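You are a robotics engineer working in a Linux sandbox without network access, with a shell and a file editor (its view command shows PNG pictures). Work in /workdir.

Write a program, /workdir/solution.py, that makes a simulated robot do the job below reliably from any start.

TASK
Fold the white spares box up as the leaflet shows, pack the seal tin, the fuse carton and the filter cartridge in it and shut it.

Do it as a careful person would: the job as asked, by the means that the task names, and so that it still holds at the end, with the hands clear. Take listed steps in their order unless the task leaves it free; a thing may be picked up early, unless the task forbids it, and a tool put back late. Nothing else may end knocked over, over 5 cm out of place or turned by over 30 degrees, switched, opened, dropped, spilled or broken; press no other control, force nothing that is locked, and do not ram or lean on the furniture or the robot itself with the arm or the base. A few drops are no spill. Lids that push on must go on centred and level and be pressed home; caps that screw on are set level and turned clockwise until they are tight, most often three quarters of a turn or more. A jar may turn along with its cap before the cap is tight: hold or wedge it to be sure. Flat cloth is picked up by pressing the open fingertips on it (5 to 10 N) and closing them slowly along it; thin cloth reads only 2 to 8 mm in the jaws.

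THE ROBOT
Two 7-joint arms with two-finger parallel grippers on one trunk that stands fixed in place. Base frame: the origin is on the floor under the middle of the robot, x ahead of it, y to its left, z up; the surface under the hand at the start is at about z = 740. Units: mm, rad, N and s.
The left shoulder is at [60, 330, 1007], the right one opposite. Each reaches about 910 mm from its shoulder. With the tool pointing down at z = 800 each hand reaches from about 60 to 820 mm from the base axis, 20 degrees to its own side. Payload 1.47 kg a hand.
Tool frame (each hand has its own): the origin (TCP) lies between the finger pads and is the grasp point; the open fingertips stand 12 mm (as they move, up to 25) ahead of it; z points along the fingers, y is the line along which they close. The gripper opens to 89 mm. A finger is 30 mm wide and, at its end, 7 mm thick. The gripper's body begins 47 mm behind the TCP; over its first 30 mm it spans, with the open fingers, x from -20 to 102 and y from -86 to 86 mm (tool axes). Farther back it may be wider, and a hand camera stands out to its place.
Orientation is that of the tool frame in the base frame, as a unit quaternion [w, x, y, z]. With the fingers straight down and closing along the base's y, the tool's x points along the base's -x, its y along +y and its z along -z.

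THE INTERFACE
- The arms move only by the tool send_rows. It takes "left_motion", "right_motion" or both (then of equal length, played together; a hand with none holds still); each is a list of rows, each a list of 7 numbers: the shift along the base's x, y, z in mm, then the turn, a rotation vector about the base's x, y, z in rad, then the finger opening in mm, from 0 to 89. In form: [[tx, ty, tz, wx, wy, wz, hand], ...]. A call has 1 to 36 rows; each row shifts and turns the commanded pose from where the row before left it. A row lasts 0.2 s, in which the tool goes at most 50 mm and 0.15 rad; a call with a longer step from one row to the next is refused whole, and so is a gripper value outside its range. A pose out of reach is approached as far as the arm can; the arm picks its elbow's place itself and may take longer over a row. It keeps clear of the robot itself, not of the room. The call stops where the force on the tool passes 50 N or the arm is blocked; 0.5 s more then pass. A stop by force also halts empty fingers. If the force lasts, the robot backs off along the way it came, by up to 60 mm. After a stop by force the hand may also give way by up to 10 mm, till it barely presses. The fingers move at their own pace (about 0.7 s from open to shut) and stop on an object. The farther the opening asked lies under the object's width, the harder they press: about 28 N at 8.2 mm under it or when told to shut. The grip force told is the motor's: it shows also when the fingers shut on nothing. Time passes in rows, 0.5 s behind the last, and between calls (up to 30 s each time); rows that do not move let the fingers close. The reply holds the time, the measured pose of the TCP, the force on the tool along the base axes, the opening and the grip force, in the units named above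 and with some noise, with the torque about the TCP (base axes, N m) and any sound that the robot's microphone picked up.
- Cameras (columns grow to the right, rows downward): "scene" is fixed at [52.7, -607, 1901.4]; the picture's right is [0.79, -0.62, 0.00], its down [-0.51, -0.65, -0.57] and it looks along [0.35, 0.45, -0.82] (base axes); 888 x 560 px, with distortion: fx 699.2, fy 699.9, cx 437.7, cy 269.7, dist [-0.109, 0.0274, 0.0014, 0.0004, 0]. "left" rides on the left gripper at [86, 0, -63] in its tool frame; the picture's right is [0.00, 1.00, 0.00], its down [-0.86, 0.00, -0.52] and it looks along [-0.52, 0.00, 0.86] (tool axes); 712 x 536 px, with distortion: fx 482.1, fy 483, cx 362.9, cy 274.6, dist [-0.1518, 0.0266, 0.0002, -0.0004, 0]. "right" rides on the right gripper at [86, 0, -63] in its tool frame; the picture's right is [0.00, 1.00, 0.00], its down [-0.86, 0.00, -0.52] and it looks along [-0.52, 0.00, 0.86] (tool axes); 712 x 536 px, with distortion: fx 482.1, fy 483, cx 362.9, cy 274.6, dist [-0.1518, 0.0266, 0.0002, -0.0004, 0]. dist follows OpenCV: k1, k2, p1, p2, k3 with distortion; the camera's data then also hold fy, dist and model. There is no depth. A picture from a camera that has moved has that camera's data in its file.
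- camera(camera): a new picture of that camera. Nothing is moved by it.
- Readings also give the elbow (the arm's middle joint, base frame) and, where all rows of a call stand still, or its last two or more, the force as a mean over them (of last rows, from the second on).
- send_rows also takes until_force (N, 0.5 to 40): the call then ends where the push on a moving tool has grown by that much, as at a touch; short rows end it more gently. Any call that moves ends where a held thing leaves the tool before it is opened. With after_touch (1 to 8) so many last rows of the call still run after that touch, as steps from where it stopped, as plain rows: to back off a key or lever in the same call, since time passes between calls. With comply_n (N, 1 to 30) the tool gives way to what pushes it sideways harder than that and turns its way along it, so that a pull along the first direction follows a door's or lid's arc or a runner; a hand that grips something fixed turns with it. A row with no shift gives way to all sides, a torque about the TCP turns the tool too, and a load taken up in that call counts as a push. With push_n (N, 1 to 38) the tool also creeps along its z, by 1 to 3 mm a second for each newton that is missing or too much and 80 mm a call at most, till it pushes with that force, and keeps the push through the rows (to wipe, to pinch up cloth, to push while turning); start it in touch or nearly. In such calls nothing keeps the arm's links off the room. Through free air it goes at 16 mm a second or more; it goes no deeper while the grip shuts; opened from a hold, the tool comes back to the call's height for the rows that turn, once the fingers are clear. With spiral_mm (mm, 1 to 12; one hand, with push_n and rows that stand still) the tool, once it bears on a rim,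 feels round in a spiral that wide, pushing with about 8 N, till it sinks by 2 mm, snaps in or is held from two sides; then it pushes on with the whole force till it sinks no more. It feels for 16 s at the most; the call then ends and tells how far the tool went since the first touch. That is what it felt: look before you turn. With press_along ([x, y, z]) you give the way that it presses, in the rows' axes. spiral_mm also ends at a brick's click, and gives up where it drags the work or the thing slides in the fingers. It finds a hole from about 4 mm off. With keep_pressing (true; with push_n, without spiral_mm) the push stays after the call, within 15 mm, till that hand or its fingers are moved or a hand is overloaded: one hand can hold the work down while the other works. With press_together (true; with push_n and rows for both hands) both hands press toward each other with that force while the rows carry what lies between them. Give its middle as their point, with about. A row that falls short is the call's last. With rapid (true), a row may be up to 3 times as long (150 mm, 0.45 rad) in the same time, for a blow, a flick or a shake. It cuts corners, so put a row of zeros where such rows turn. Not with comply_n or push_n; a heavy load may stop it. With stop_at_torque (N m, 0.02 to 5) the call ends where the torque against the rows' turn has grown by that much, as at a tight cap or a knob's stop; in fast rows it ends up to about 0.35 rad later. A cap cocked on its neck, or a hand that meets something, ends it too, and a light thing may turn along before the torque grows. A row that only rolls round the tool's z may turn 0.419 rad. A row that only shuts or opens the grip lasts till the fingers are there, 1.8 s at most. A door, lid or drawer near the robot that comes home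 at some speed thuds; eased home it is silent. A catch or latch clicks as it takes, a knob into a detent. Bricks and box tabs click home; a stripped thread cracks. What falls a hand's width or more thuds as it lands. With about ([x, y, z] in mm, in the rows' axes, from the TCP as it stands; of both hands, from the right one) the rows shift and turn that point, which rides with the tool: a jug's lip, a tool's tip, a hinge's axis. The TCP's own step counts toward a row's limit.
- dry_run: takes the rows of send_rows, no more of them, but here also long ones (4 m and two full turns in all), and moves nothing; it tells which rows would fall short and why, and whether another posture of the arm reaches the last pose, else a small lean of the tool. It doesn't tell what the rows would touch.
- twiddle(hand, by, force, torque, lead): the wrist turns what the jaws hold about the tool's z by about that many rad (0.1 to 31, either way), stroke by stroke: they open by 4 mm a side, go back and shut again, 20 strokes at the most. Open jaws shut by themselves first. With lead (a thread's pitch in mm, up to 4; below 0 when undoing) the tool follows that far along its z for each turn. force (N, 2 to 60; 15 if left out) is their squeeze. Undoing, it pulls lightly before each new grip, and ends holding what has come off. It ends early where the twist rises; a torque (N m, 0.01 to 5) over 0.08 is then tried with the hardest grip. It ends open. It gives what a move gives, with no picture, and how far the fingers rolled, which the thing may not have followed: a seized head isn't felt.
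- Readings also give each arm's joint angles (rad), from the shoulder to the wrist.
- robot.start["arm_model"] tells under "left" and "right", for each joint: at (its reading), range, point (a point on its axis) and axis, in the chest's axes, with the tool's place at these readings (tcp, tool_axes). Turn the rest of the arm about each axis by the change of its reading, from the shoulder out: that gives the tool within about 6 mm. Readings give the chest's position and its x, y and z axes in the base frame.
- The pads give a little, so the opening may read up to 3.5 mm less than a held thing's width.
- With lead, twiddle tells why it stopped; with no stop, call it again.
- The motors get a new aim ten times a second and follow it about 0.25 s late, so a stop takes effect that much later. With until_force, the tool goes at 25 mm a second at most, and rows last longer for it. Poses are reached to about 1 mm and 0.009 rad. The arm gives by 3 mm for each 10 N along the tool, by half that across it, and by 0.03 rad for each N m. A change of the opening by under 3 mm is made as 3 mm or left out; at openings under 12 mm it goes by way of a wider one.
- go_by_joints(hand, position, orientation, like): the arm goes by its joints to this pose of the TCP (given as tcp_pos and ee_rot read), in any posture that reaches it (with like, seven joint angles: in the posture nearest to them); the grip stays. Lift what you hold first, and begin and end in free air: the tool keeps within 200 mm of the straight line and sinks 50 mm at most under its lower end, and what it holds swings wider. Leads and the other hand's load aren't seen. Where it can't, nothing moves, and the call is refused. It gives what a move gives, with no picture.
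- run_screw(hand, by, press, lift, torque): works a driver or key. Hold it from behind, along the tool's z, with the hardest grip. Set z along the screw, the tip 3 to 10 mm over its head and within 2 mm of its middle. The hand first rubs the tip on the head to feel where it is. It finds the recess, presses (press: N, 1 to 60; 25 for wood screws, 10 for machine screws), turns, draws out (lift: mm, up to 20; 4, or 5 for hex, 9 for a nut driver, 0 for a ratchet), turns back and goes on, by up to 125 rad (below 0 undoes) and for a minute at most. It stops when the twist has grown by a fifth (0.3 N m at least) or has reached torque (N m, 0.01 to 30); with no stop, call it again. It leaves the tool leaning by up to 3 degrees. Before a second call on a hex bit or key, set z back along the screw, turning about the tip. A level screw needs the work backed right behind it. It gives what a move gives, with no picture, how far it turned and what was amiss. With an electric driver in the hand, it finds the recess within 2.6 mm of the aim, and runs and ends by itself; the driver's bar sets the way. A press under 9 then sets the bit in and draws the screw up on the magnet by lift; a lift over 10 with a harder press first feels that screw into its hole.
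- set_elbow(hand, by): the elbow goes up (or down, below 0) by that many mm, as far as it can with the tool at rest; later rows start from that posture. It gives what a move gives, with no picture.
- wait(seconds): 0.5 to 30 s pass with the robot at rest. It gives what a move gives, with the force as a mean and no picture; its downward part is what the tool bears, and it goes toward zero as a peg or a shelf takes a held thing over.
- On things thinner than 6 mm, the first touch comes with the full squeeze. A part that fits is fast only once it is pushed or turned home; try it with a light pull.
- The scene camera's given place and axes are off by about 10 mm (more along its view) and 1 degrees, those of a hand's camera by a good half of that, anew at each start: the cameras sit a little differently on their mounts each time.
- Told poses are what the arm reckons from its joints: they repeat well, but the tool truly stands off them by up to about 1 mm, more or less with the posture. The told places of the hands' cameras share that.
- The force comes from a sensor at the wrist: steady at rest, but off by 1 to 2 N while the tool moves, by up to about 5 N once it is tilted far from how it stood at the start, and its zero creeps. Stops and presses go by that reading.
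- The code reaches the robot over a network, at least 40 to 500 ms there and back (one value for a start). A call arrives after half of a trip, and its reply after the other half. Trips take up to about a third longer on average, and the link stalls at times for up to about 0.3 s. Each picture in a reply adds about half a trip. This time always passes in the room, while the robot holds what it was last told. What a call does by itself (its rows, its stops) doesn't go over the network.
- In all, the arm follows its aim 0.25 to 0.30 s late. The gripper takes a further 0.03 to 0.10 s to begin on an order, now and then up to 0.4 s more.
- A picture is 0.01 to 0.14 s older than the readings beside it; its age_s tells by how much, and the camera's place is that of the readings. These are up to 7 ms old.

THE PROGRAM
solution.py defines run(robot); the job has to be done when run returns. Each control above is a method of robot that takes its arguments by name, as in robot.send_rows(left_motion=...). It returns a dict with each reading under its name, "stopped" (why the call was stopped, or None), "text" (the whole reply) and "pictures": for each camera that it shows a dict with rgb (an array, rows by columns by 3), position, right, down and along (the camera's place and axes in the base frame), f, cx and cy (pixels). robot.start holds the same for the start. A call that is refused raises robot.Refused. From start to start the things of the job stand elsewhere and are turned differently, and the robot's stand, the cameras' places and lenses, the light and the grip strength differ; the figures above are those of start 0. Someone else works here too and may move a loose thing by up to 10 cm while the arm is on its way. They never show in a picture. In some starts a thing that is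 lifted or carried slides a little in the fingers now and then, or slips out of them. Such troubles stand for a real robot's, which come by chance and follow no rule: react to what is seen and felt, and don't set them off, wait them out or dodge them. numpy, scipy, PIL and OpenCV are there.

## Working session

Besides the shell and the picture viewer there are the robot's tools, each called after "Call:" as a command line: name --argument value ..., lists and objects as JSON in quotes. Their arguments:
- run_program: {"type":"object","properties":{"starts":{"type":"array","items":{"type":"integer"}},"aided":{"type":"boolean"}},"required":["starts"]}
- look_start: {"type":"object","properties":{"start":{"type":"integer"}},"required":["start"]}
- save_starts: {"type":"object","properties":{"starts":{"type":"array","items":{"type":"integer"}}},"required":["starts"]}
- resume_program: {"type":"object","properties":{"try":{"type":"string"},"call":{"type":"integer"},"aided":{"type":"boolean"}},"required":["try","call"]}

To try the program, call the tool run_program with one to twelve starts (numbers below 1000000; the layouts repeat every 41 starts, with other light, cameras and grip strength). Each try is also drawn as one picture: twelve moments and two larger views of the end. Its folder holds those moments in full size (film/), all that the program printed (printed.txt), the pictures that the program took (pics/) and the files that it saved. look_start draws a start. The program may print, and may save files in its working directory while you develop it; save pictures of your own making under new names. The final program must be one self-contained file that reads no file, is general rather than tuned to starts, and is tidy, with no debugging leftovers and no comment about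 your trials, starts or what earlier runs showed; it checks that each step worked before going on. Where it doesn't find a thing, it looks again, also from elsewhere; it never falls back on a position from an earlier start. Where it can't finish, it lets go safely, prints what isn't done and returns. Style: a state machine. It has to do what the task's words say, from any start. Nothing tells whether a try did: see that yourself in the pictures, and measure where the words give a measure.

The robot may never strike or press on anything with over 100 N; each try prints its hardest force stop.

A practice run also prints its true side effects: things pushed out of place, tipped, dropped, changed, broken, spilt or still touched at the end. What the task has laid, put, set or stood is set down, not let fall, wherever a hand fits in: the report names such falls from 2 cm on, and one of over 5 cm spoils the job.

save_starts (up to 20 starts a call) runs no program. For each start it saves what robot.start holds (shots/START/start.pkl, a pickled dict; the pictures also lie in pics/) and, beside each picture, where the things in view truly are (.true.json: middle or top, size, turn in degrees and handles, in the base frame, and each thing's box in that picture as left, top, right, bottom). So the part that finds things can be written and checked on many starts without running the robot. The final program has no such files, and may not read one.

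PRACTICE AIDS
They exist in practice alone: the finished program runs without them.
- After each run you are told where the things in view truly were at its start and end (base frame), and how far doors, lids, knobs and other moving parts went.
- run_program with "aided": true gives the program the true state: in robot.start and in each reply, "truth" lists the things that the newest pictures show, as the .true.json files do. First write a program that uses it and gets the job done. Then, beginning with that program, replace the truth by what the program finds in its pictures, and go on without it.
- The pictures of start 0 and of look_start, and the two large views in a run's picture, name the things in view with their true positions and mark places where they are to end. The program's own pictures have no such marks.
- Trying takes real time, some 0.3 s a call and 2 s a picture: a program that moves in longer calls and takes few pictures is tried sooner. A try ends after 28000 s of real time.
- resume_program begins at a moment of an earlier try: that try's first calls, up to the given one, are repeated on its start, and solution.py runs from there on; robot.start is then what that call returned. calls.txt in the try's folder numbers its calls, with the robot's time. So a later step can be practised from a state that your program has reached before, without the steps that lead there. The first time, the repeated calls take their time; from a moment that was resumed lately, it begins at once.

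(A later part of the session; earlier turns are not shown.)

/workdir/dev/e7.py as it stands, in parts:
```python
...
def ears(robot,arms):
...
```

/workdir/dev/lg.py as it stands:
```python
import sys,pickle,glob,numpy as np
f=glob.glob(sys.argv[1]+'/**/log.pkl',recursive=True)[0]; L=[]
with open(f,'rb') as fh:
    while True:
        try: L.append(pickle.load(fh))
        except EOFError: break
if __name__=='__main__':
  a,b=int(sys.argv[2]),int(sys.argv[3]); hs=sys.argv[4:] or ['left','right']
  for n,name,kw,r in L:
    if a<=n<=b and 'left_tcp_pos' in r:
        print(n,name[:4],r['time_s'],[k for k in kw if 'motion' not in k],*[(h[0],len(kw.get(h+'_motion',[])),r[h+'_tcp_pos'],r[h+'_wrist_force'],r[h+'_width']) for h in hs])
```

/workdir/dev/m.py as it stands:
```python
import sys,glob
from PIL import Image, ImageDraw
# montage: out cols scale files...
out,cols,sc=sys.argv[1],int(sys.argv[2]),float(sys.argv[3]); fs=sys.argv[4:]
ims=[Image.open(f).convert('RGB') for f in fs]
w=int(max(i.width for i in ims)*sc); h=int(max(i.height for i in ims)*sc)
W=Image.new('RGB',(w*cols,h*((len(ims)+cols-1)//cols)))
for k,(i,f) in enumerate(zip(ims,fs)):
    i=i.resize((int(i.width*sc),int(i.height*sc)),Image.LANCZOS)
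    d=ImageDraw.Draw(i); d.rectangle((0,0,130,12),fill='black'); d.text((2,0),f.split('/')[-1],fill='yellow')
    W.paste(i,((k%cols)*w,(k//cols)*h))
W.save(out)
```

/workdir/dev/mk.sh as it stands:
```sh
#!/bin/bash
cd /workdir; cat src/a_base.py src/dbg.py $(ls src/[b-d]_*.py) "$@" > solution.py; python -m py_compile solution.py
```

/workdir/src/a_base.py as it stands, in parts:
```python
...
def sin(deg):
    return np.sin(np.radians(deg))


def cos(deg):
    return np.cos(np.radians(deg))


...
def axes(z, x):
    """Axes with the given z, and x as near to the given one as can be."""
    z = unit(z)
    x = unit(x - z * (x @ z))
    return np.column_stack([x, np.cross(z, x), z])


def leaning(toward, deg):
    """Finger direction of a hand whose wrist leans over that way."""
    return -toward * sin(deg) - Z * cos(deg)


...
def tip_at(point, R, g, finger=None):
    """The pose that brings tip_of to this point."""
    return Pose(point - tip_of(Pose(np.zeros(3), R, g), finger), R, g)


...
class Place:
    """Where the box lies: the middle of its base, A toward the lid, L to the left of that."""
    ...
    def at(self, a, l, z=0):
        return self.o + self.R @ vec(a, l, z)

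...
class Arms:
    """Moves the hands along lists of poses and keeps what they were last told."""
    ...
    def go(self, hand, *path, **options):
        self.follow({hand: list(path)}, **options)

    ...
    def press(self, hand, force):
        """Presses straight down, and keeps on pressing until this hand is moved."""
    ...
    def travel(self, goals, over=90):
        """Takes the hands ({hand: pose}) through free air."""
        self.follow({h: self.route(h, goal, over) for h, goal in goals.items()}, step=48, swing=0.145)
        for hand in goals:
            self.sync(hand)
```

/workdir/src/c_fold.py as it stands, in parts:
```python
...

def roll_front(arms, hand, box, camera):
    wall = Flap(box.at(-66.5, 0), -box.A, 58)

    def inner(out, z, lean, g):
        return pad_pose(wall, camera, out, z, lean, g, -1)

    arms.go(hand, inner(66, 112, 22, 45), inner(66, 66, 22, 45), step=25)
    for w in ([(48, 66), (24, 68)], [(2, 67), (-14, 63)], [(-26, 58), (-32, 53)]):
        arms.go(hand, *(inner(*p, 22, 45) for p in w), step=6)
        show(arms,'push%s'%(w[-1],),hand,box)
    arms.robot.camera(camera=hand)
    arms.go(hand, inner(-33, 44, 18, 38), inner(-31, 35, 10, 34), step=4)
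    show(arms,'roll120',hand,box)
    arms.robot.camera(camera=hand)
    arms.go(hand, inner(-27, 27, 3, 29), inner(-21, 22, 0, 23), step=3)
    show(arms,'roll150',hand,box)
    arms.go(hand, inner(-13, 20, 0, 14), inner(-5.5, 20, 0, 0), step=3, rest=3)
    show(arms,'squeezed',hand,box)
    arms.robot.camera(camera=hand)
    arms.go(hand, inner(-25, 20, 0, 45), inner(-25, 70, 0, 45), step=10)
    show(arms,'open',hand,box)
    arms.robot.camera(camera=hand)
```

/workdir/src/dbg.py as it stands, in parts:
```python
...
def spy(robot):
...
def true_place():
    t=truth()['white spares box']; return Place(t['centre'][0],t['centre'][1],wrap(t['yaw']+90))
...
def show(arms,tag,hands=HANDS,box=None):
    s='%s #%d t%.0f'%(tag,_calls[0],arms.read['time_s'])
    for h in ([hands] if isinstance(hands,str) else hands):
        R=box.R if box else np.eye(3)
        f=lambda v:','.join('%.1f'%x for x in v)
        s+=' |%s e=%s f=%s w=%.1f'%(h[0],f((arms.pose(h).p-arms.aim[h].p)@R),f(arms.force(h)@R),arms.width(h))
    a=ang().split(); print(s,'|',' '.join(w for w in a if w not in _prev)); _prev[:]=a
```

Call:
resume_program --try "022_start0" --call 58 --aided true

```text
start 0: the program ran to its end; ended at 204 s after 35 calls; force stops 0; side effects: spares box is still touched; spares box inner is still touched; picture: runs/023_start0/film.png
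truly, at the start (base frame, mm): white spares box middle [449.0, 150.0, 741.0], turned -84.0 degrees; seal tin middle [550.0, -46.0, 750.0], turned 47.0 degrees; white spares box inside top [450.0, 151.0, 743.0], turned -84.0 degrees; fuse carton middle [438.0, -118.0, 750.0], turned -50.0 degrees; filter cartridge middle [510.0, -211.0, 750.0], turned -146.0 degrees; white spares box front wall middle [357.0, 141.0, 741.0], turned to -0.0 degrees (shut 90.0, open 0.0); white spares box left side middle [438.0, 257.0, 741.0], turned to -0.0 degrees (shut 90.0, open 0.0); white spares box back wall middle [540.0, 160.0, 741.0], turned to -0.0 degrees (shut 90.0, open 0.0); white spares box wall top middle [328.0, 138.0, 741.0], turned to -0.0 degrees (shut 90.0, open 0.0); white spares box right side middle [460.0, 44.0, 741.0], turned to -0.0 degrees (shut 90.0, open 0.0); white spares box left front ear middle [346.0, 247.0, 741.0], turned to -0.0 degrees (shut 90.0, open 0.0); white spares box inner wall middle [300.0, 135.0, 741.0], turned to -0.0 degrees (shut 90.0, open 0.0); white spares box right front ear middle [368.0, 35.0, 741.0], turned to -0.0 degrees (shut 90.0, open 0.0); white spares box left back ear middle [529.0, 266.0, 741.0], turned to 0.0 degrees (shut 90.0, open 0.0); white spares box right back ear middle [551.0, 53.0, 741.0], turned to 0.0 degrees (shut 90.0, open 0.0); white spares box lid middle [627.0, 169.0, 741.0], turned to -0.0 degrees (shut 90.0, open 0.0)
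truly, at the end (base frame, mm): white spares box middle [450.0, 151.0, 741.0], turned -84.0 degrees; seal tin middle [550.0, -46.0, 750.0], turned 47.0 degrees; white spares box inside top [452.0, 152.0, 743.0], turned -84.0 degrees; fuse carton middle [438.0, -118.0, 750.0], turned -50.0 degrees; filter cartridge middle [510.0, -211.0, 750.0], turned -146.0 degrees; white spares box inner wall middle [407.0, 147.0, 810.0], turned to 11.3 degrees (shut 90.0, open 0.0); white spares box wall top middle [383.0, 144.0, 795.0], turned to 50.3 degrees (shut 90.0, open 0.0); white spares box back wall middle [542.0, 161.0, 741.0], turned to 0.2 degrees (shut 90.0, open 0.0); white spares box right back ear middle [523.0, 100.0, 771.0], turned to 81.8 degrees (shut 90.0, open 0.0); white spares box left back ear middle [513.0, 216.0, 771.0], turned to 79.4 degrees (shut 90.0, open 0.0); white spares box front wall middle [382.0, 144.0, 767.0], turned to 86.1 degrees (shut 90.0, open 0.0); white spares box right front ear middle [395.0, 88.0, 772.0], turned to 92.7 degrees (shut 90.0, open 0.0); white spares box left front ear middle [382.0, 201.0, 772.0], turned to 90.7 degrees (shut 90.0, open 0.0); white spares box right side middle [459.0, 66.0, 767.0], turned to 79.8 degrees (shut 90.0, open 0.0); white spares box left side middle [442.0, 237.0, 767.0], turned to 80.5 degrees (shut 90.0, open 0.0); white spares box lid middle [629.0, 170.0, 742.0], turned to -0.1 degrees (shut 90.0, open 0.0)
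truly, parts that move: white spares box front wall turns from 90 (shut) to 0 (open) degrees: -0 at the start, -0.1 to 93.2 on the way, 86.1 at the end; white spares box left side turns from 90 (shut) to 0 (open) degrees: -0 at the start, -0 to 146.7 on the way, 80.5 at the end; white spares box back wall turns from 90 (shut) to 0 (open) degrees: -0 at the start, -0 to 0.2 on the way, 0.2 at the end; white spares box wall top turns from 90 (shut) to 0 (open) degrees: -0 at the start, -0 to 78.8 on the way, 50.3 at the end; white spares box right side turns from 90 (shut) to 0 (open) degrees: -0 at the start, -0 to 144.5 on the way, 79.8 at the end; white spares box left front ear turns from 90 (shut) to 0 (open) degrees: -0 at the start, -26.5 to 155.9 on the way, 90.7 at the end; white spares box inner wall turns from 90 (shut) to 0 (open) degrees: -0 at the start, -0 to 23.1 on the way, 11.3 at the end; white spares box right front ear turns from 90 (shut) to 0 (open) degrees: -0 at the start, -20.9 to 155 on the way, 92.7 at the end
hold #5 t149 |l e=0.0,0.0,0.0 f=0.5,-1.5,24.7 w=0.0 | LBE=80 LFE=80 LS=79 RBE=82 RFE=79 RS=78 @450,151,6
edge r49.1 z0.5 #11 t156 |r e=-5.1,0.0,-0.4 f=-7.0,-1.8,2.6 w=46.4 | 
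lifted #12 t159 |r e=-5.5,0.0,1.0 f=-8.9,-3.4,5.1 w=46.8 | IW=23 WT=24
sunk #13 t161 |r e=-0.3,-0.5,-0.2 f=0.1,0.0,0.2 w=44.9 | IW=6 WT=7
over #14 t166 |r e=-2.8,0.6,1.1 f=-3.5,-0.7,1.5 w=29.6 | FW=11 IW=20 WT=79
flap up #16 t169 |r e=-1.2,0.3,2.0 f=-1.9,0.1,3.4 w=65.5 | IW=14 WT=58
edge r47.5 z0.8 #19 t174 |r e=-5.3,-0.8,0.8 f=-7.7,-0.5,3.2 w=66.7 | IW=16 WT=70
lifted #20 t177 |r e=-4.2,-0.9,1.5 f=-7.4,-1.5,4.6 w=66.7 | FW=45 IW=9 WT=48
sunk #21 t179 |r e=-0.8,-0.8,1.6 f=-0.6,0.6,0.8 w=65.1 | FW=17 WT=41
over #22 t183 |r e=-2.2,-0.4,2.2 f=-2.9,0.6,1.5 w=65.5 | FW=85 LFE=89 LS=77 RFE=90 RS=75 WT=36
front free #23 t185 |r e=-1.0,-1.9,1.8 f=0.2,0.4,0.4 w=65.1 | FW=41 LFE=83 RFE=79
push(24, 68) #25 t190 |r e=-0.9,-1.4,1.0 f=-0.6,0.9,0.6 w=44.5 | FW=56 IW=10 WT=47
push(-14, 63) #26 t192 |r e=-0.5,-1.1,2.6 f=-1.5,-0.5,2.7 w=44.9 | FW=84 IW=12 LFE=96 RFE=99 WT=56
push(-32, 53) #27 t194 |r e=0.9,-1.0,6.3 f=-0.3,-1.7,9.5 w=46.4 | FW=93 IW=15 LFE=111 LS=81 RFE=115 RS=79 WT=59
roll120 #29 t196 |r e=3.8,-0.7,15.2 f=-1.8,-6.2,23.0 w=40.2 | FW=92 IW=23 LFE=113 LS=85 RFE=116 RS=85 WT=65
roll150 #31 t199 |r e=-1.0,1.1,10.6 f=-4.9,-2.9,15.3 w=30.4 | FW=91 IW=13 LBE=79 LFE=101 LS=87 RFE=101 RS=87 WT=76
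squeezed #32 t201 |r e=2.8,1.1,12.8 f=-0.2,-2.1,17.6 w=30.4 | FW=90 LFE=100 RFE=100 WT=77
open #34 t204 |r e=-1.1,-1.3,1.1 f=-1.1,0.1,0.8 w=46.0 | FW=85 IW=11 LFE=89 LS=80 RFE=90 RS=80 WT=50
```

```bash
cd /workdir && ls runs/023_start0 runs/023_start0/pics runs/023_start0/film; python dev/m.py tmp/m.png 3 0.75 runs/023_start0/pics/*right*.png
```

```text
runs/023_start0:
calls.txt
film
film.png
log.pkl
pics
printed.txt
solution.py

runs/023_start0/film:
00_0s.png
01_20s.png
02_34s.png
03_52s.png
04_65s.png
05_82s.png
06_94s.png
07_114s.png
08_130s.png
09_156s.png
10_177s.png
11_204s.png

runs/023_start0/pics:
079_right.json
079_right.png
087_right.json
087_right.png
113_right.json
113_right.png
115_right.json
115_right.png
119_right.json
119_right.png
121_right.json
121_right.png
```

View /workdir/tmp/m.png

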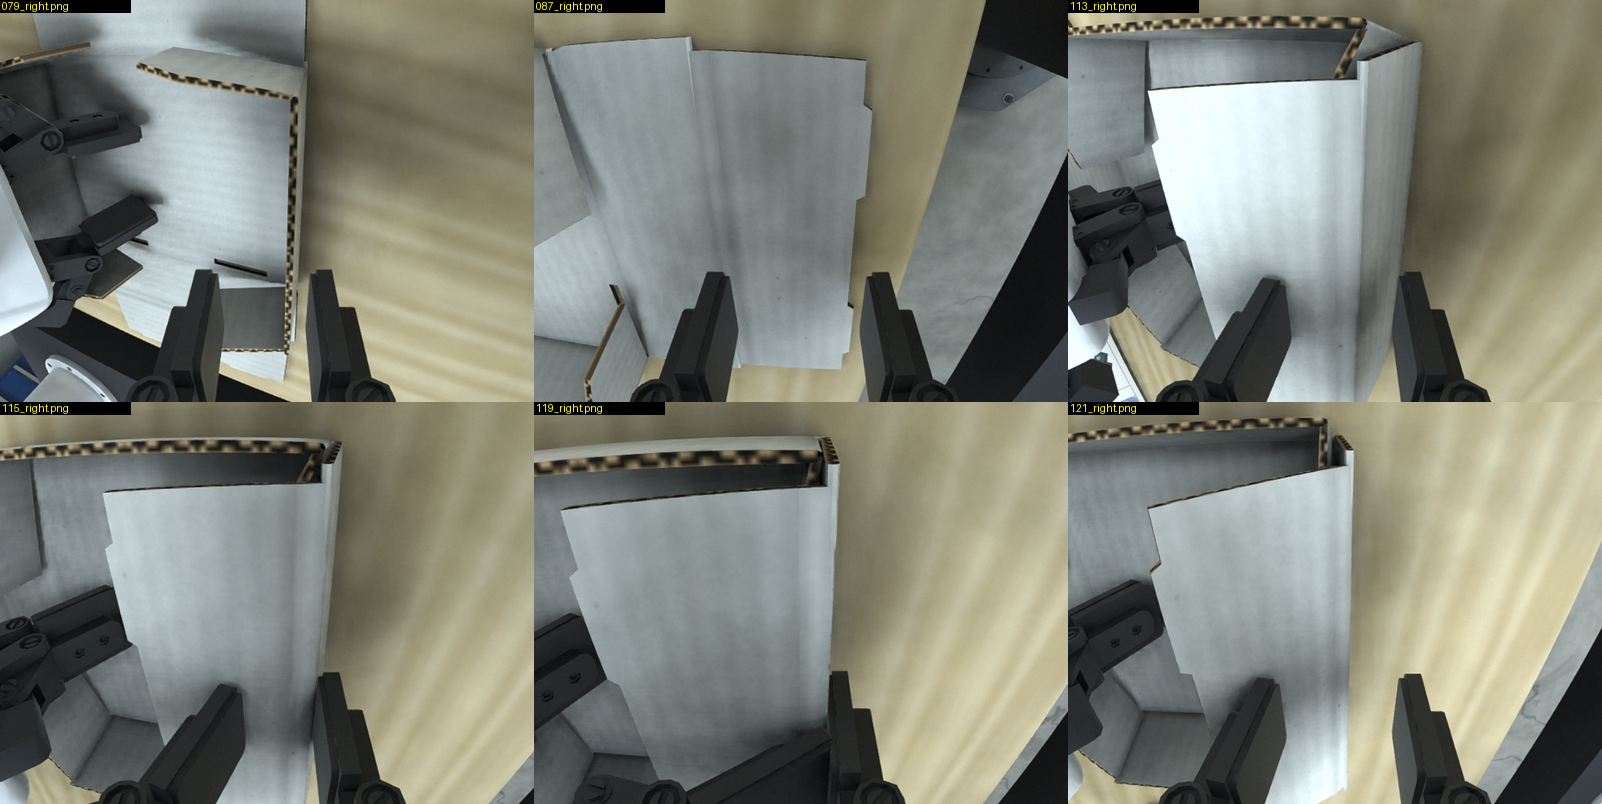

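View /workdir/runs/023_start0/film.png

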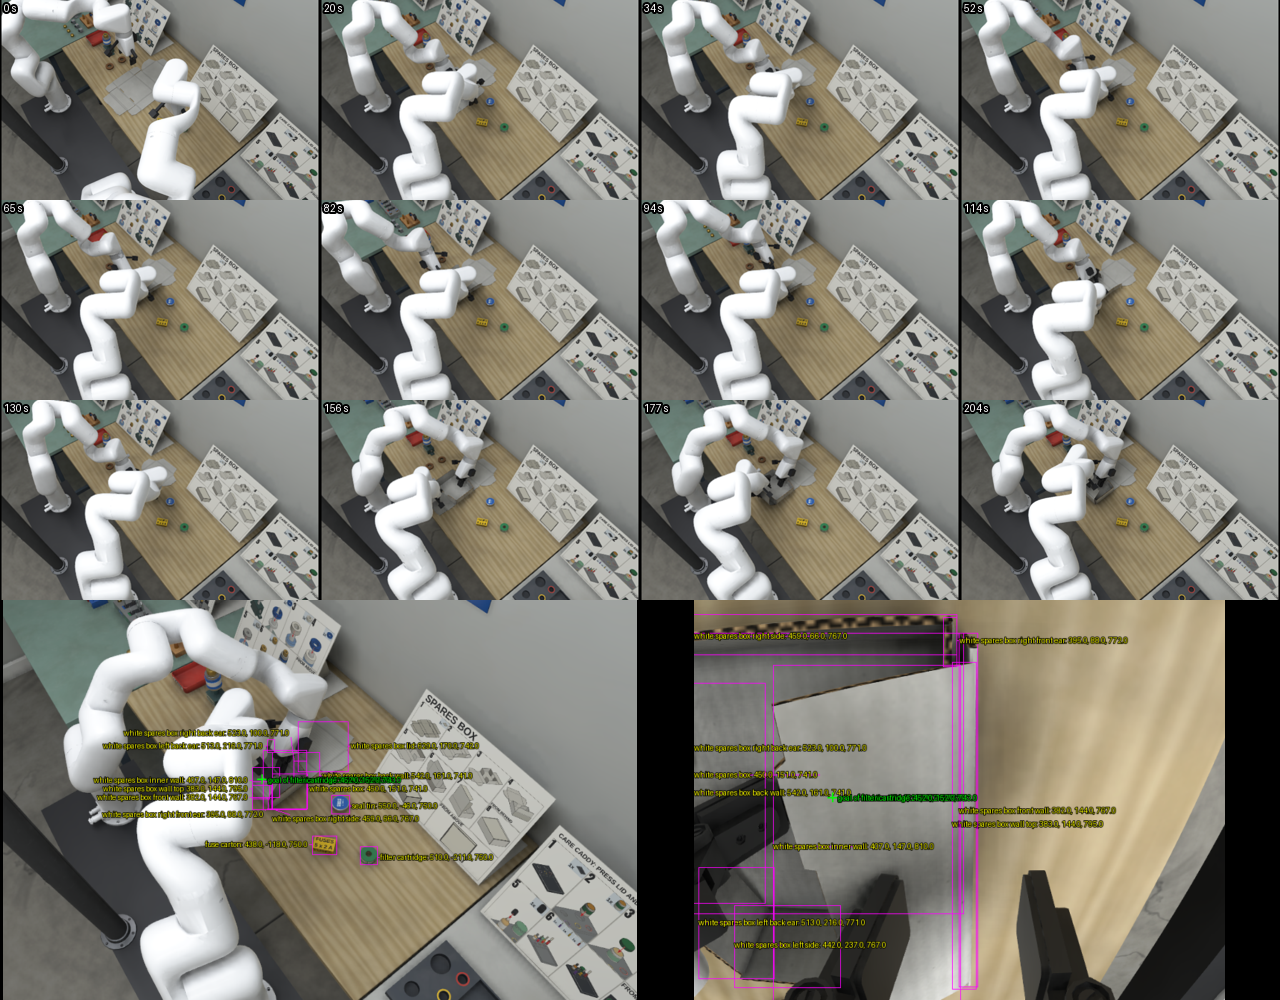

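```bash
cd /workdir && cat runs/023_start0/calls.txt | sed -n 56,95p | cut -c1-120; python - <<'E'
import re
s=open('src/c_fold.py').read()
s=s.replace('''def roll_front(''','''def ears_pose(box, z, g):
    return tip_at(box.at(68, 0, z), axes(leaning(box.A, 15), box.A), g)


def hold_sides(arms, hand, box):
    """Presses both back ears down, which stands the sides upright and levels the front ears."""
    arms.go(hand, ears_pose(box, 60, 89), step=12)
    arms.go(hand, ears_pose(box, 55, 86), ears_pose(box, 49.5, 70), step=1.5)
    show(arms,'on ears',hand,box)
    arms.press(hand, 13)
    show(arms,'ears held',hand,box)


def roll_front(''')
open('src/c_fold.py','w').write(s)
E
cat > dev/r.py <<'E'

def run(robot):
    robot=spy(robot); arms=Arms(robot)
    robot.camera(camera='left')
    box=true_place()
    arms.travel({'left':ears_pose(box,80,89)})
    hold_sides(arms,'left',box)
    robot.camera(camera='left')
    roll_front(arms,'right',box,-box.L)
E
dev/mk.sh dev/e7.py dev/r.py
```

```text
56 132.4 s send_rows
57 136.0 s send_rows
58 136.3 s camera
59 140.2 s send_rows
60 144.3 s send_rows
61 145.3 s send_rows
62 147.1 s send_rows
63 148.6 s send_rows
64 148.9 s camera
65 150.4 s send_rows
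66 152.6 s send_rows
67 154.3 s send_rows
68 155.4 s send_rows
69 156.5 s send_rows
70 159.3 s send_rows
71 161.3 s send_rows
72 165.6 s send_rows
73 167.7 s send_rows
74 169.3 s send_rows
75 170.9 s send_rows
76 172.4 s send_rows
77 173.7 s send_rows
78 176.6 s send_rows
79 179.0 s send_rows
80 183.2 s send_rows
81 185.4 s send_rows
82 187.3 s send_rows
83 190.0 s send_rows
84 192.3 s send_rows
85 194.1 s send_rows
86 194.4 s camera
87 196.3 s send_rows
88 196.6 s camera
89 199.0 s send_rows
90 201.1 s send_rows
91 201.4 s camera
92 203.6 s send_rows
93 203.9 s camera
```

Call:
resume_program --try "023_start0" --call 81 --aided true

```text
start 0: the program ran to its end; ended at 223 s after 18 calls; force stops 0; side effects: spares box right back ear is still touched; spares box left back ear is still touched; picture: runs/024_start0/film.png
truly, at the start (base frame, mm): white spares box middle [449.0, 150.0, 741.0], turned -84.0 degrees; seal tin middle [550.0, -46.0, 750.0], turned 47.0 degrees; white spares box inside top [450.0, 151.0, 743.0], turned -84.0 degrees; fuse carton middle [438.0, -118.0, 750.0], turned -50.0 degrees; filter cartridge middle [510.0, -211.0, 750.0], turned -146.0 degrees; white spares box front wall middle [357.0, 141.0, 741.0], turned to -0.0 degrees (shut 90.0, open 0.0); white spares box left side middle [438.0, 257.0, 741.0], turned to -0.0 degrees (shut 90.0, open 0.0); white spares box back wall middle [540.0, 160.0, 741.0], turned to -0.0 degrees (shut 90.0, open 0.0); white spares box wall top middle [328.0, 138.0, 741.0], turned to -0.0 degrees (shut 90.0, open 0.0); white spares box right side middle [460.0, 44.0, 741.0], turned to -0.0 degrees (shut 90.0, open 0.0); white spares box left front ear middle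 [346.0, 247.0, 741.0], turned to -0.0 degrees (shut 90.0, open 0.0); white spares box inner wall middle [300.0, 135.0, 741.0], turned to -0.0 degrees (shut 90.0, open 0.0); white spares box right front ear middle [368.0, 35.0, 741.0], turned to -0.0 degrees (shut 90.0, open 0.0); white spares box left back ear middle [529.0, 266.0, 741.0], turned to 0.0 degrees (shut 90.0, open 0.0); white spares box right back ear middle [551.0, 53.0, 741.0], turned to 0.0 degrees (shut 90.0, open 0.0); white spares box lid middle [627.0, 169.0, 741.0], turned to -0.0 degrees (shut 90.0, open 0.0)
truly, at the end (base frame, mm): white spares box middle [449.0, 152.0, 741.0], turned -84.0 degrees; seal tin middle [550.0, -46.0, 750.0], turned 47.0 degrees; white spares box inside top [450.0, 152.0, 743.0], turned -84.0 degrees; fuse carton middle [438.0, -118.0, 750.0], turned -50.0 degrees; filter cartridge middle [510.0, -211.0, 750.0], turned -146.0 degrees; white spares box inner wall middle [371.0, 145.0, 805.0], turned to 32.0 degrees (shut 90.0, open 0.0); white spares box back wall middle [540.0, 161.0, 741.0], turned to 0.1 degrees (shut 90.0, open 0.0); white spares box right back ear middle [518.0, 107.0, 766.0], turned to 87.9 degrees (shut 90.0, open 0.0); white spares box left back ear middle [511.0, 211.0, 766.0], turned to 80.6 degrees (shut 90.0, open 0.0); white spares box wall top middle [351.0, 143.0, 785.0], turned to 54.9 degrees (shut 90.0, open 0.0); white spares box front wall middle [366.0, 144.0, 762.0], turned to 51.1 degrees (shut 90.0, open 0.0); white spares box right front ear middle [390.0, 95.0, 766.0], turned to 89.4 degrees (shut 90.0, open 0.0); white spares box left front ear middle [380.0, 197.0, 766.0], turned to 89.3 degrees (shut 90.0, open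 0.0); white spares box right side middle [456.0, 72.0, 767.0], turned to 92.0 degrees (shut 90.0, open 0.0); white spares box lid middle [627.0, 170.0, 742.0], turned to -0.1 degrees (shut 90.0, open 0.0); white spares box left side middle [441.0, 232.0, 767.0], turned to 92.0 degrees (shut 90.0, open 0.0)
truly, parts that move: white spares box front wall turns from 90 (shut) to 0 (open) degrees: -0 at the start, -0.1 to 90.5 on the way, 51.1 at the end; white spares box left side turns from 90 (shut) to 0 (open) degrees: -0 at the start, -0 to 92 on the way, 92 at the end; white spares box back wall turns from 90 (shut) to 0 (open) degrees: -0 at the start, -0 to 0.5 on the way, 0.1 at the end; white spares box wall top turns from 90 (shut) to 0 (open) degrees: -0 at the start, -0 to 98.4 on the way, 54.9 at the end; white spares box right side turns from 90 (shut) to 0 (open) degrees: -0 at the start, -0 to 92 on the way, 92 at the end; white spares box left front ear turns from 90 (shut) to 0 (open) degrees: -0 at the start, -0 to 90 on the way, 89.3 at the end; white spares box inner wall turns from 90 (shut) to 0 (open) degrees: -0 at the start, -0 to 62.4 on the way, 32 at the end; white spares box right front ear turns from 90 (shut) to 0 (open) degrees: -0 at the start, -0 to 90.4 on the way, 89.4 at the end
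on ears #4 t202 |l e=0.4,-0.6,1.1 f=-0.4,-0.1,2.6 w=68.2 | FW=40 IW=9 LBE=79 LFE=83 LS=85 RBE=81 RFE=82 RS=86 WT=36 @449,152,6
ears held #5 t204 |l e=0.0,0.0,0.0 f=-0.1,-1.4,6.8 w=70.6 | FW=39 LBE=78 LFE=88 LS=92 RBE=80 RFE=88 RS=92
push(24, 68) #8 t209 |r e=0.4,0.6,-0.7 f=-1.0,-0.3,1.7 w=44.5 | FW=58 IW=10 LBE=79 LFE=89 RBE=84 RFE=89 WT=48
push(-14, 63) #9 t212 |r e=0.9,0.7,-0.2 f=-1.1,0.0,2.2 w=44.9 | FW=87 IW=12 LBE=80 LFE=90 RBE=87 RFE=90 WT=59
push(-32, 53) #10 t213 |r e=1.3,0.7,1.7 f=-0.8,-0.7,5.4 w=46.4 | FW=90 IW=17 WT=70
roll120 #12 t216 |r e=0.3,1.5,4.5 f=-3.4,-2.9,10.1 w=35.5 | IW=30 LBE=81 RBE=88 WT=95 @450,152,6
roll150 #14 t218 |r e=0.3,3.2,4.9 f=-1.4,-0.2,9.0 w=21.1 | IW=57 LBE=82 RBE=89 WT=98 @451,153,6
squeezed #15 t220 |r e=2.7,2.9,5.6 f=0.5,1.9,8.4 w=19.1 | FW=89 IW=62 WT=97
open #17 t222 |r e=0.7,0.2,-0.4 f=0.2,0.3,0.5 w=45.2 | FW=51 IW=32 LBE=81 LFE=89 RBE=88 RFE=89 WT=55 @449,152,6
```

```bash
cd /workdir && ls runs/024_start0/pics; python dev/m.py tmp/m.png 3 0.75 $(ls runs/024_start0/pics/*.png | tail -6); python dev/lg.py 024_start0 10 18 right
```

```text
110_left.json
110_left.png
116_left.json
116_left.png
122_right.json
122_right.png
124_right.json
124_right.png
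127_right.json
127_right.png
129_right.json
129_right.pngTraceback (most recent call last):
  File "/workdir/dev/lg.py", line 2, in <module>
    f=glob.glob(sys.argv[1]+'/**/log.pkl',recursive=True)[0]; L=[]
      ~~~~~~~~~~~~~~~~~~~~~~~~~~~~~~~~~~~~~~~~~~~~~~~~~~~^^^
IndexError: list index out of range
```

View /workdir/tmp/m.png

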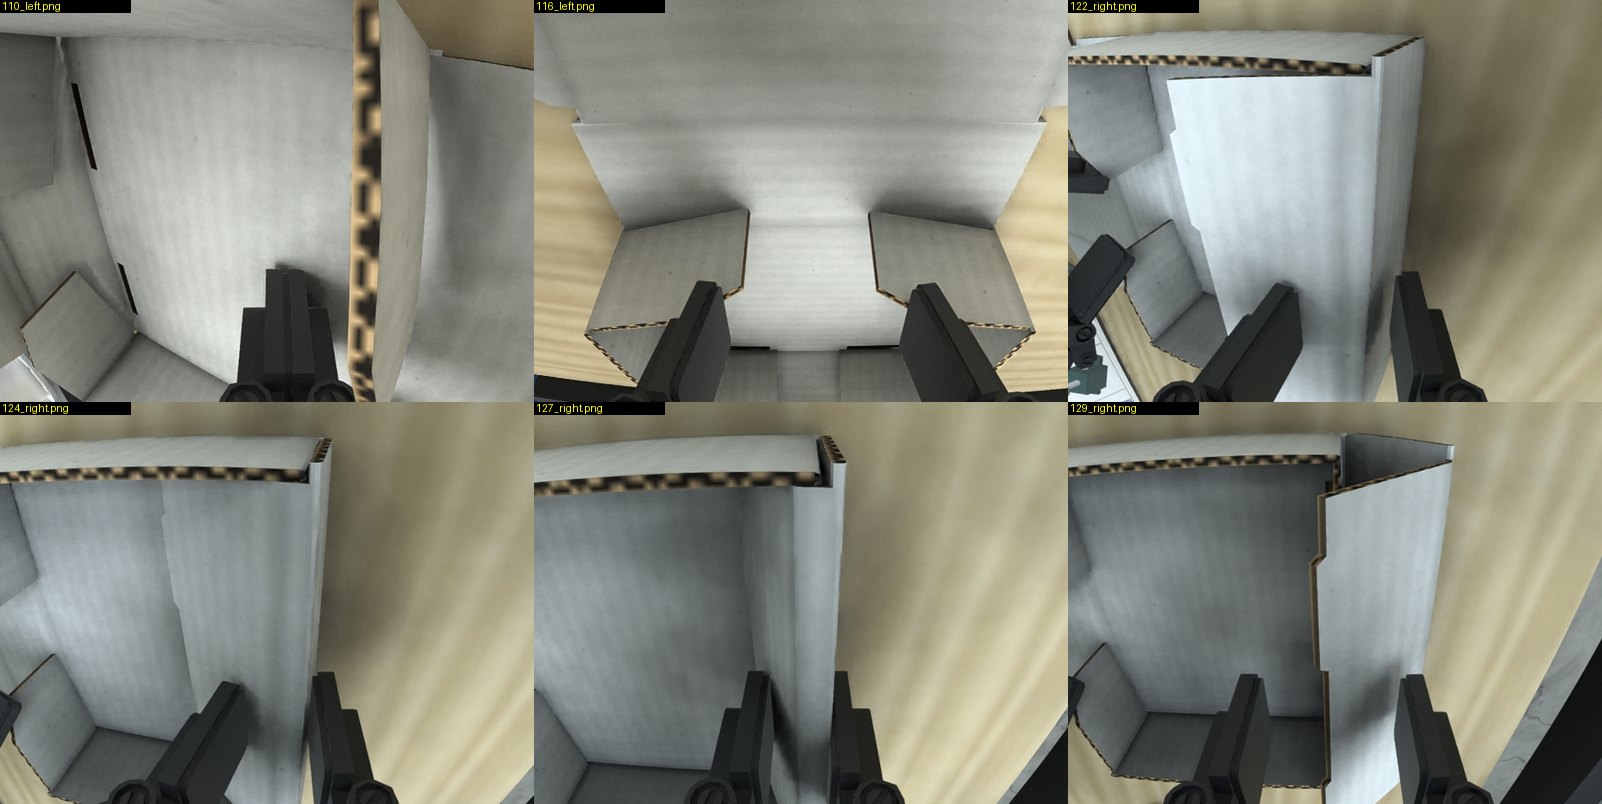

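```bash
cd /workdir && python dev/lg.py runs/024_start0 10 18 right; cat dev/lg.py
```

```text
10 send 213.4 [] ('r', 5, [387.5, 145.1, 807.9], [-0.7, -0.8, 5.4], 46.4)
12 send 215.6 [] ('r', 4, [394.0, 146.6, 800.7], [-3.1, -3.2, 10.1], 35.5)
14 send 217.7 [] ('r', 4, [393.3, 148.3, 791.8], [-1.4, -0.3, 9.0], 21.1)
15 send 219.7 [] ('r', 6, [391.7, 147.8, 790.2], [0.3, 1.9, 8.4], 19.1)
17 send 222.4 [] ('r', 6, [387.0, 144.6, 832.9], [0.2, 0.3, 0.5], 45.2)
import sys,pickle,glob,numpy as np
f=glob.glob(sys.argv[1]+'/**/log.pkl',recursive=True)[0]; L=[]
with open(f,'rb') as fh:
    while True:
        try: L.append(pickle.load(fh))
        except EOFError: break
if __name__=='__main__':
  a,b=int(sys.argv[2]),int(sys.argv[3]); hs=sys.argv[4:] or ['left','right']
  for n,name,kw,r in L:
    if a<=n<=b and 'left_tcp_pos' in r:
        print(n,name[:4],r['time_s'],[k for k in kw if 'motion' not in k],*[(h[0],len(kw.get(h+'_motion',[])),r[h+'_tcp_pos'],r[h+'_wrist_force'],r[h+'_width']) for h in hs])
```

```bash
cd /workdir && grep -n "" runs/024_start0/calls.txt | sed -n 81,92p; python - <<'E'
s=open('src/c_fold.py').read()
i=s.index("    arms.go(hand, inner(66, 112")
s=s[:i]+'''    arms.go(hand, inner(66, 112, 22, 45), inner(66, 66, 22, 45), step=25)
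    for w in ([(48, 66, 22, 45), (24, 68, 22, 45), (2, 67, 22, 45), (-14, 64, 22, 45)], [(-27, 60, 22, 45), (-37, 53, 22, 45)],
              [(-42, 43, 18, 47), (-41, 32, 12, 45)], [(-35, 21, 5, 38), (-28, 13, 0, 30)]):
        arms.go(hand, *(inner(*p) for p in w), step=5)
        show(arms,'push%s'%(w[-1],),hand,box)
    arms.robot.camera(camera=hand)
    arms.go(hand, inner(-20, 10, 0, 22), step=3, rest=2)
    show(arms,'g22',hand,box)
    arms.go(hand, inner(-13, 10, 0, 15), step=3, rest=2)
    show(arms,'g15',hand,box)
    arms.go(hand, inner(-4.5, 10, 0, 0), step=3, rest=3)
    show(arms,'squeezed',hand,box)
    arms.robot.camera(camera=hand)
    arms.go(hand, inner(-14, 10, 0, 20), rest=2)
    show(arms,'open',hand,box)
    arms.robot.camera(camera=hand)
'''
open('src/c_fold.py','w').write(s)
E
cat > dev/r.py <<'E'

def run(robot):
    robot=spy(robot); arms=Arms(robot)
    box=Place(449.5,152,6)
    roll_front(arms,'right',box,-box.L)
E
dev/mk.sh dev/e7.py dev/r.py
```

```text
81:81 185.4 s send_rows
82:82 185.7 s camera
83:83 189.8 s send_rows
84:84 190.9 s send_rows
85:85 202.5 s send_rows
86:86 204.3 s send_rows
87:87 204.6 s camera
88:88 206.7 s send_rows
89:89 209.2 s send_rows
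90:90 211.5 s send_rows
91:91 213.4 s send_rows
92:92 213.8 s camera
```

Call:
resume_program --try "024_start0" --call 87 --aided true

```text
start 0: the program ran to its end; ended at 226 s after 12 calls; force stops 0; side effects: spares box front is still touched; spares box inner is still touched; spares box right back ear is still touched; spares box left back ear is still touched; picture: runs/025_start0/film.png
truly, at the start (base frame, mm): white spares box middle [449.0, 150.0, 741.0], turned -84.0 degrees; seal tin middle [550.0, -46.0, 750.0], turned 47.0 degrees; white spares box inside top [450.0, 151.0, 743.0], turned -84.0 degrees; fuse carton middle [438.0, -118.0, 750.0], turned -50.0 degrees; filter cartridge middle [510.0, -211.0, 750.0], turned -146.0 degrees; white spares box front wall middle [357.0, 141.0, 741.0], turned to -0.0 degrees (shut 90.0, open 0.0); white spares box left side middle [438.0, 257.0, 741.0], turned to -0.0 degrees (shut 90.0, open 0.0); white spares box back wall middle [540.0, 160.0, 741.0], turned to -0.0 degrees (shut 90.0, open 0.0); white spares box wall top middle [328.0, 138.0, 741.0], turned to -0.0 degrees (shut 90.0, open 0.0); white spares box right side middle [460.0, 44.0, 741.0], turned to -0.0 degrees (shut 90.0, open 0.0); white spares box left front ear middle [346.0, 247.0, 741.0], turned to -0.0 degrees (shut 90.0, open 0.0); white spares box inner wall middle [300.0, 135.0, 741.0], turned to -0.0 degrees (shut 90.0, open 0.0); white spares box right front ear middle [368.0, 35.0, 741.0], turned to -0.0 degrees (shut 90.0, open 0.0); white spares box left back ear middle [529.0, 266.0, 741.0], turned to 0.0 degrees (shut 90.0, open 0.0); white spares box right back ear middle [551.0, 53.0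, 741.0], turned to 0.0 degrees (shut 90.0, open 0.0); white spares box lid middle [627.0, 169.0, 741.0], turned to -0.0 degrees (shut 90.0, open 0.0)
truly, at the end (base frame, mm): white spares box middle [453.0, 153.0, 741.0], turned -85.0 degrees; seal tin middle [550.0, -46.0, 750.0], turned 47.0 degrees; white spares box inside top [455.0, 154.0, 743.0], turned -85.0 degrees; fuse carton middle [438.0, -118.0, 750.0], turned -50.0 degrees; filter cartridge middle [510.0, -211.0, 750.0], turned -146.0 degrees; white spares box wall top middle [390.0, 148.0, 792.0], turned to 98.2 degrees (shut 90.0, open 0.0); white spares box inner wall middle [403.0, 149.0, 768.0], turned to 59.4 degrees (shut 90.0, open 0.0); white spares box front wall middle [387.0, 147.0, 767.0], turned to 90.0 degrees (shut 90.0, open 0.0); white spares box back wall middle [545.0, 162.0, 741.0], turned to 0.1 degrees (shut 90.0, open 0.0); white spares box right front ear middle [395.0, 96.0, 766.0], turned to 89.6 degrees (shut 90.0, open 0.0); white spares box right back ear middle [520.0, 107.0, 766.0], turned to 93.0 degrees (shut 90.0, open 0.0); white spares box left front ear middle [385.0, 199.0, 766.0], turned to 89.6 degrees (shut 90.0, open 0.0); white spares box left back ear middle [513.0, 212.0, 766.0], turned to 85.7 degrees (shut 90.0, open 0.0); white spares box right side middle [461.0, 73.0, 767.0], turned to 91.5 degrees (shut 90.0, open 0.0); white spares box left side middle [446.0, 234.0, 767.0], turned to 91.5 degrees (shut 90.0, open 0.0); white spares box lid middle [632.0, 170.0, 742.0], turned to -0.1 degrees (shut 90.0, open 0.0)
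truly, parts that move: white spares box front wall turns from 90 (shut) to 0 (open) degrees: -0 at the start, -0 to 90.5 on the way, 90 at the end; white spares box left side turns from 90 (shut) to 0 (open) degrees: -0 at the start, -0 to 92 on the way, 91.5 at the end; white spares box back wall turns from 90 (shut) to 0 (open) degrees: -0 at the start, -0 to 0.5 on the way, 0.1 at the end; white spares box wall top turns from 90 (shut) to 0 (open) degrees: -0 at the start, -0 to 99.1 on the way, 98.2 at the end; white spares box right side turns from 90 (shut) to 0 (open) degrees: -0 at the start, -0 to 92 on the way, 91.5 at the end; white spares box left front ear turns from 90 (shut) to 0 (open) degrees: -0 at the start, -0 to 90 on the way, 89.6 at the end; white spares box inner wall turns from 90 (shut) to 0 (open) degrees: -0 at the start, -0 to 59.4 on the way, 59.4 at the end; white spares box right front ear turns from 90 (shut) to 0 (open) degrees: -0 at the start, -0 to 90 on the way, 89.6 at the end
push(-14, 64, 22, 45) #2 t211 |r e=0.4,0.3,1.3 f=-1.2,0.2,1.7 w=44.5 | FW=85 IW=12 LBE=80 LFE=90 LS=92 RBE=87 RFE=90 RS=92 WT=58 @449,152,6
push(-37, 53, 22, 45) #3 t213 |r e=0.8,0.8,2.7 f=-0.9,0.9,4.3 w=46.0 | FW=90 IW=16 WT=69
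push(-41, 32, 12, 45) #4 t215 |r e=0.8,1.0,8.7 f=-5.5,-3.3,13.7 w=49.1 | IW=38 LBE=81 RBE=88 WT=72
push(-28, 13, 0, 30) #5 t217 |r e=0.6,2.1,10.8 f=-4.9,-3.0,16.7 w=33.9 | IW=58 LBE=82 RBE=89 WT=99 @450,152,6
g22 #7 t219 |r e=4.3,2.2,13.9 f=-0.9,-2.2,19.7 w=33.5 | 
g15 #8 t220 |r e=7.8,2.3,13.7 f=3.7,-0.1,17.7 w=33.5 | 
squeezed #9 t222 |r e=8.6,2.3,14.1 f=4.0,-1.3,19.2 w=33.1 | 
open #11 t225 |r e=8.3,1.0,10.1 f=6.5,1.4,10.8 w=21.4 | IW=59 LBE=86 RBE=93 WT=98 @453,153,5
```

```bash
cd /workdir && ls runs/025_start0/pics; python dev/m.py tmp/m.png 3 0.9 $(ls runs/025_start0/pics/*.png | tail -3); cat dev/geo.py | head -60
```

```text
118_left.json
118_left.png
125_right.json
125_right.png
129_right.json
129_right.png
132_right.json
132_right.png
# offline geometry: hand model, box model, clearance
import numpy as np, itertools
exec(open('/workdir/dev/lib.py').read())
def _box(x0,x1,y0,y1,z0,z1): return np.array(list(itertools.product((x0,x1),(y0,y1),(z0,z1))),float)
def hand_parts(g):
    t=tipz(g); h=g/2; P={}
    ky=np.interp(g,[0,45,89],[52,71,86]); kz=np.interp(g,[0,45,89],[-38,-50,-66])
    for s,n in ((1,'+'),(-1,'-')):
        M=np.array([1,s,1])
        P['finger'+n]=np.vstack([_box(-15,15,h,h+7,t-38,t),_box(-8,8,h,h+13,t-38,t-8)])*M
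        P['link'+n]=np.array([[x,y,z] for x in(-14,14) for y,z in((h+2,t-38),(h+16,t-44),(ky,kz+3),(ky,kz-5),(45,-70),(12,-50))])*M
    P['body']=np.vstack([_box(-28,28,-53,53,-48,-60),_box(-37,37,-45,45,-150,-140)])
    P['bbox']=_box(-58,-30,-18,18,-118,-76)
    P['cam']=np.array([[x,y,z] for y in(-16,16) for x,z in((68,-72),(88,-59),(110,-85),(88,-100))],float)
    P['stalk']=np.array([[x,y,z] for y in(-8,8) for x,z in((78,-82),(85,-95),(33,-110),(33,-125))],float)
    P['wrist']=np.array([[40*cd(a),40*sd(a),z] for a in range(0,360,45) for z in(-150,-290)])
    return P
def hand_world(pose):
    p,R,g=pose; return {k:v@R.T+p for k,v in hand_parts(g).items()}
def gjk(A,B):
    """distance between convex hulls (0 if they overlap)"""
    from scipy.optimize import nnls
    D=(A[:,None]-B[None]).reshape(-1,3)
    w,_=nnls(np.vstack([D.T,np.full(len(D),1e3)]),np.array([0,0,0,1e3]))
    return float(np.linalg.norm(D.T@w/w.sum()))
def clearance(PA,PB,far=60):
    best=(far,None,None)
    for a,A in PA.items():
        for b,B in PB.items():
            gap=np.maximum(A.min(0)-B.max(0),B.min(0)-A.max(0)).clip(0)
            if np.linalg.norm(gap)>=best[0]: continue
            d=gjk(A,B)
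            if d<best[0]: best=(round(d,1),a,b)
    return best
```

View /workdir/tmp/m.png

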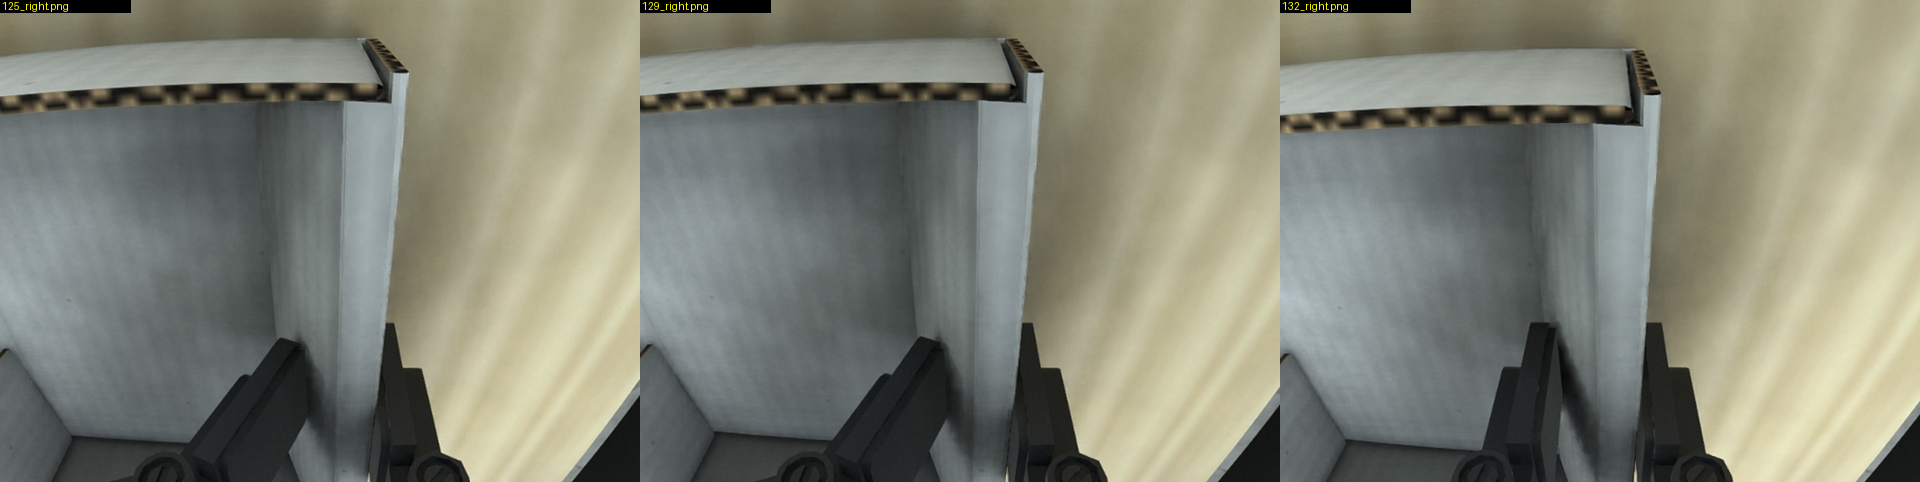

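```bash
cd /workdir && python - <<'E'
s=open('src/c_fold.py').read()
i=s.index("    arms.go(hand, inner(66, 112")
s=s[:i]+'''    def round_crease(t, r):
        out, z = -8 - r * cos(t) - 1.5 * sin(t), 53 - r * sin(t) + 1.5 * cos(t)
        lean = np.interp(t, [0, 30, 65], [30, 22, 0])
        return inner(out, z, lean, (2.5 - out) / cos(lean))

    arms.go(hand, inner(66, 112, 25, 60), inner(66, 74, 25, 60), step=25)
    arms.go(hand, *(inner(*p, 28, 62) for p in [(48, 74), (24, 78), (0, 78), (-25, 75), (-44, 68)]), step=7)
    show(arms,'push',hand,box)
    for w in ([(-10, 43), (0, 43)], [(10, 42.5), (20, 42)], [(30, 41), (40, 40)], [(50, 39), (60, 38)], [(70, 37)], [(80, 36)]):
        arms.go(hand, *(round_crease(*p) for p in w), step=5)
        show(arms,'push%s'%(w[-1],),hand,box)
    arms.robot.camera(camera=hand)
    arms.go(hand, inner(-4.5, 18, 0, 0), step=3, rest=3)
    show(arms,'squeezed',hand,box)
    arms.robot.camera(camera=hand)
    arms.go(hand, inner(-14, 18, 0, 20), rest=2)
    show(arms,'open',hand,box)
    arms.robot.camera(camera=hand)
'''
open('src/c_fold.py','w').write(s)
E
dev/mk.sh dev/e7.py dev/r.py
```

```text
(no output)
```

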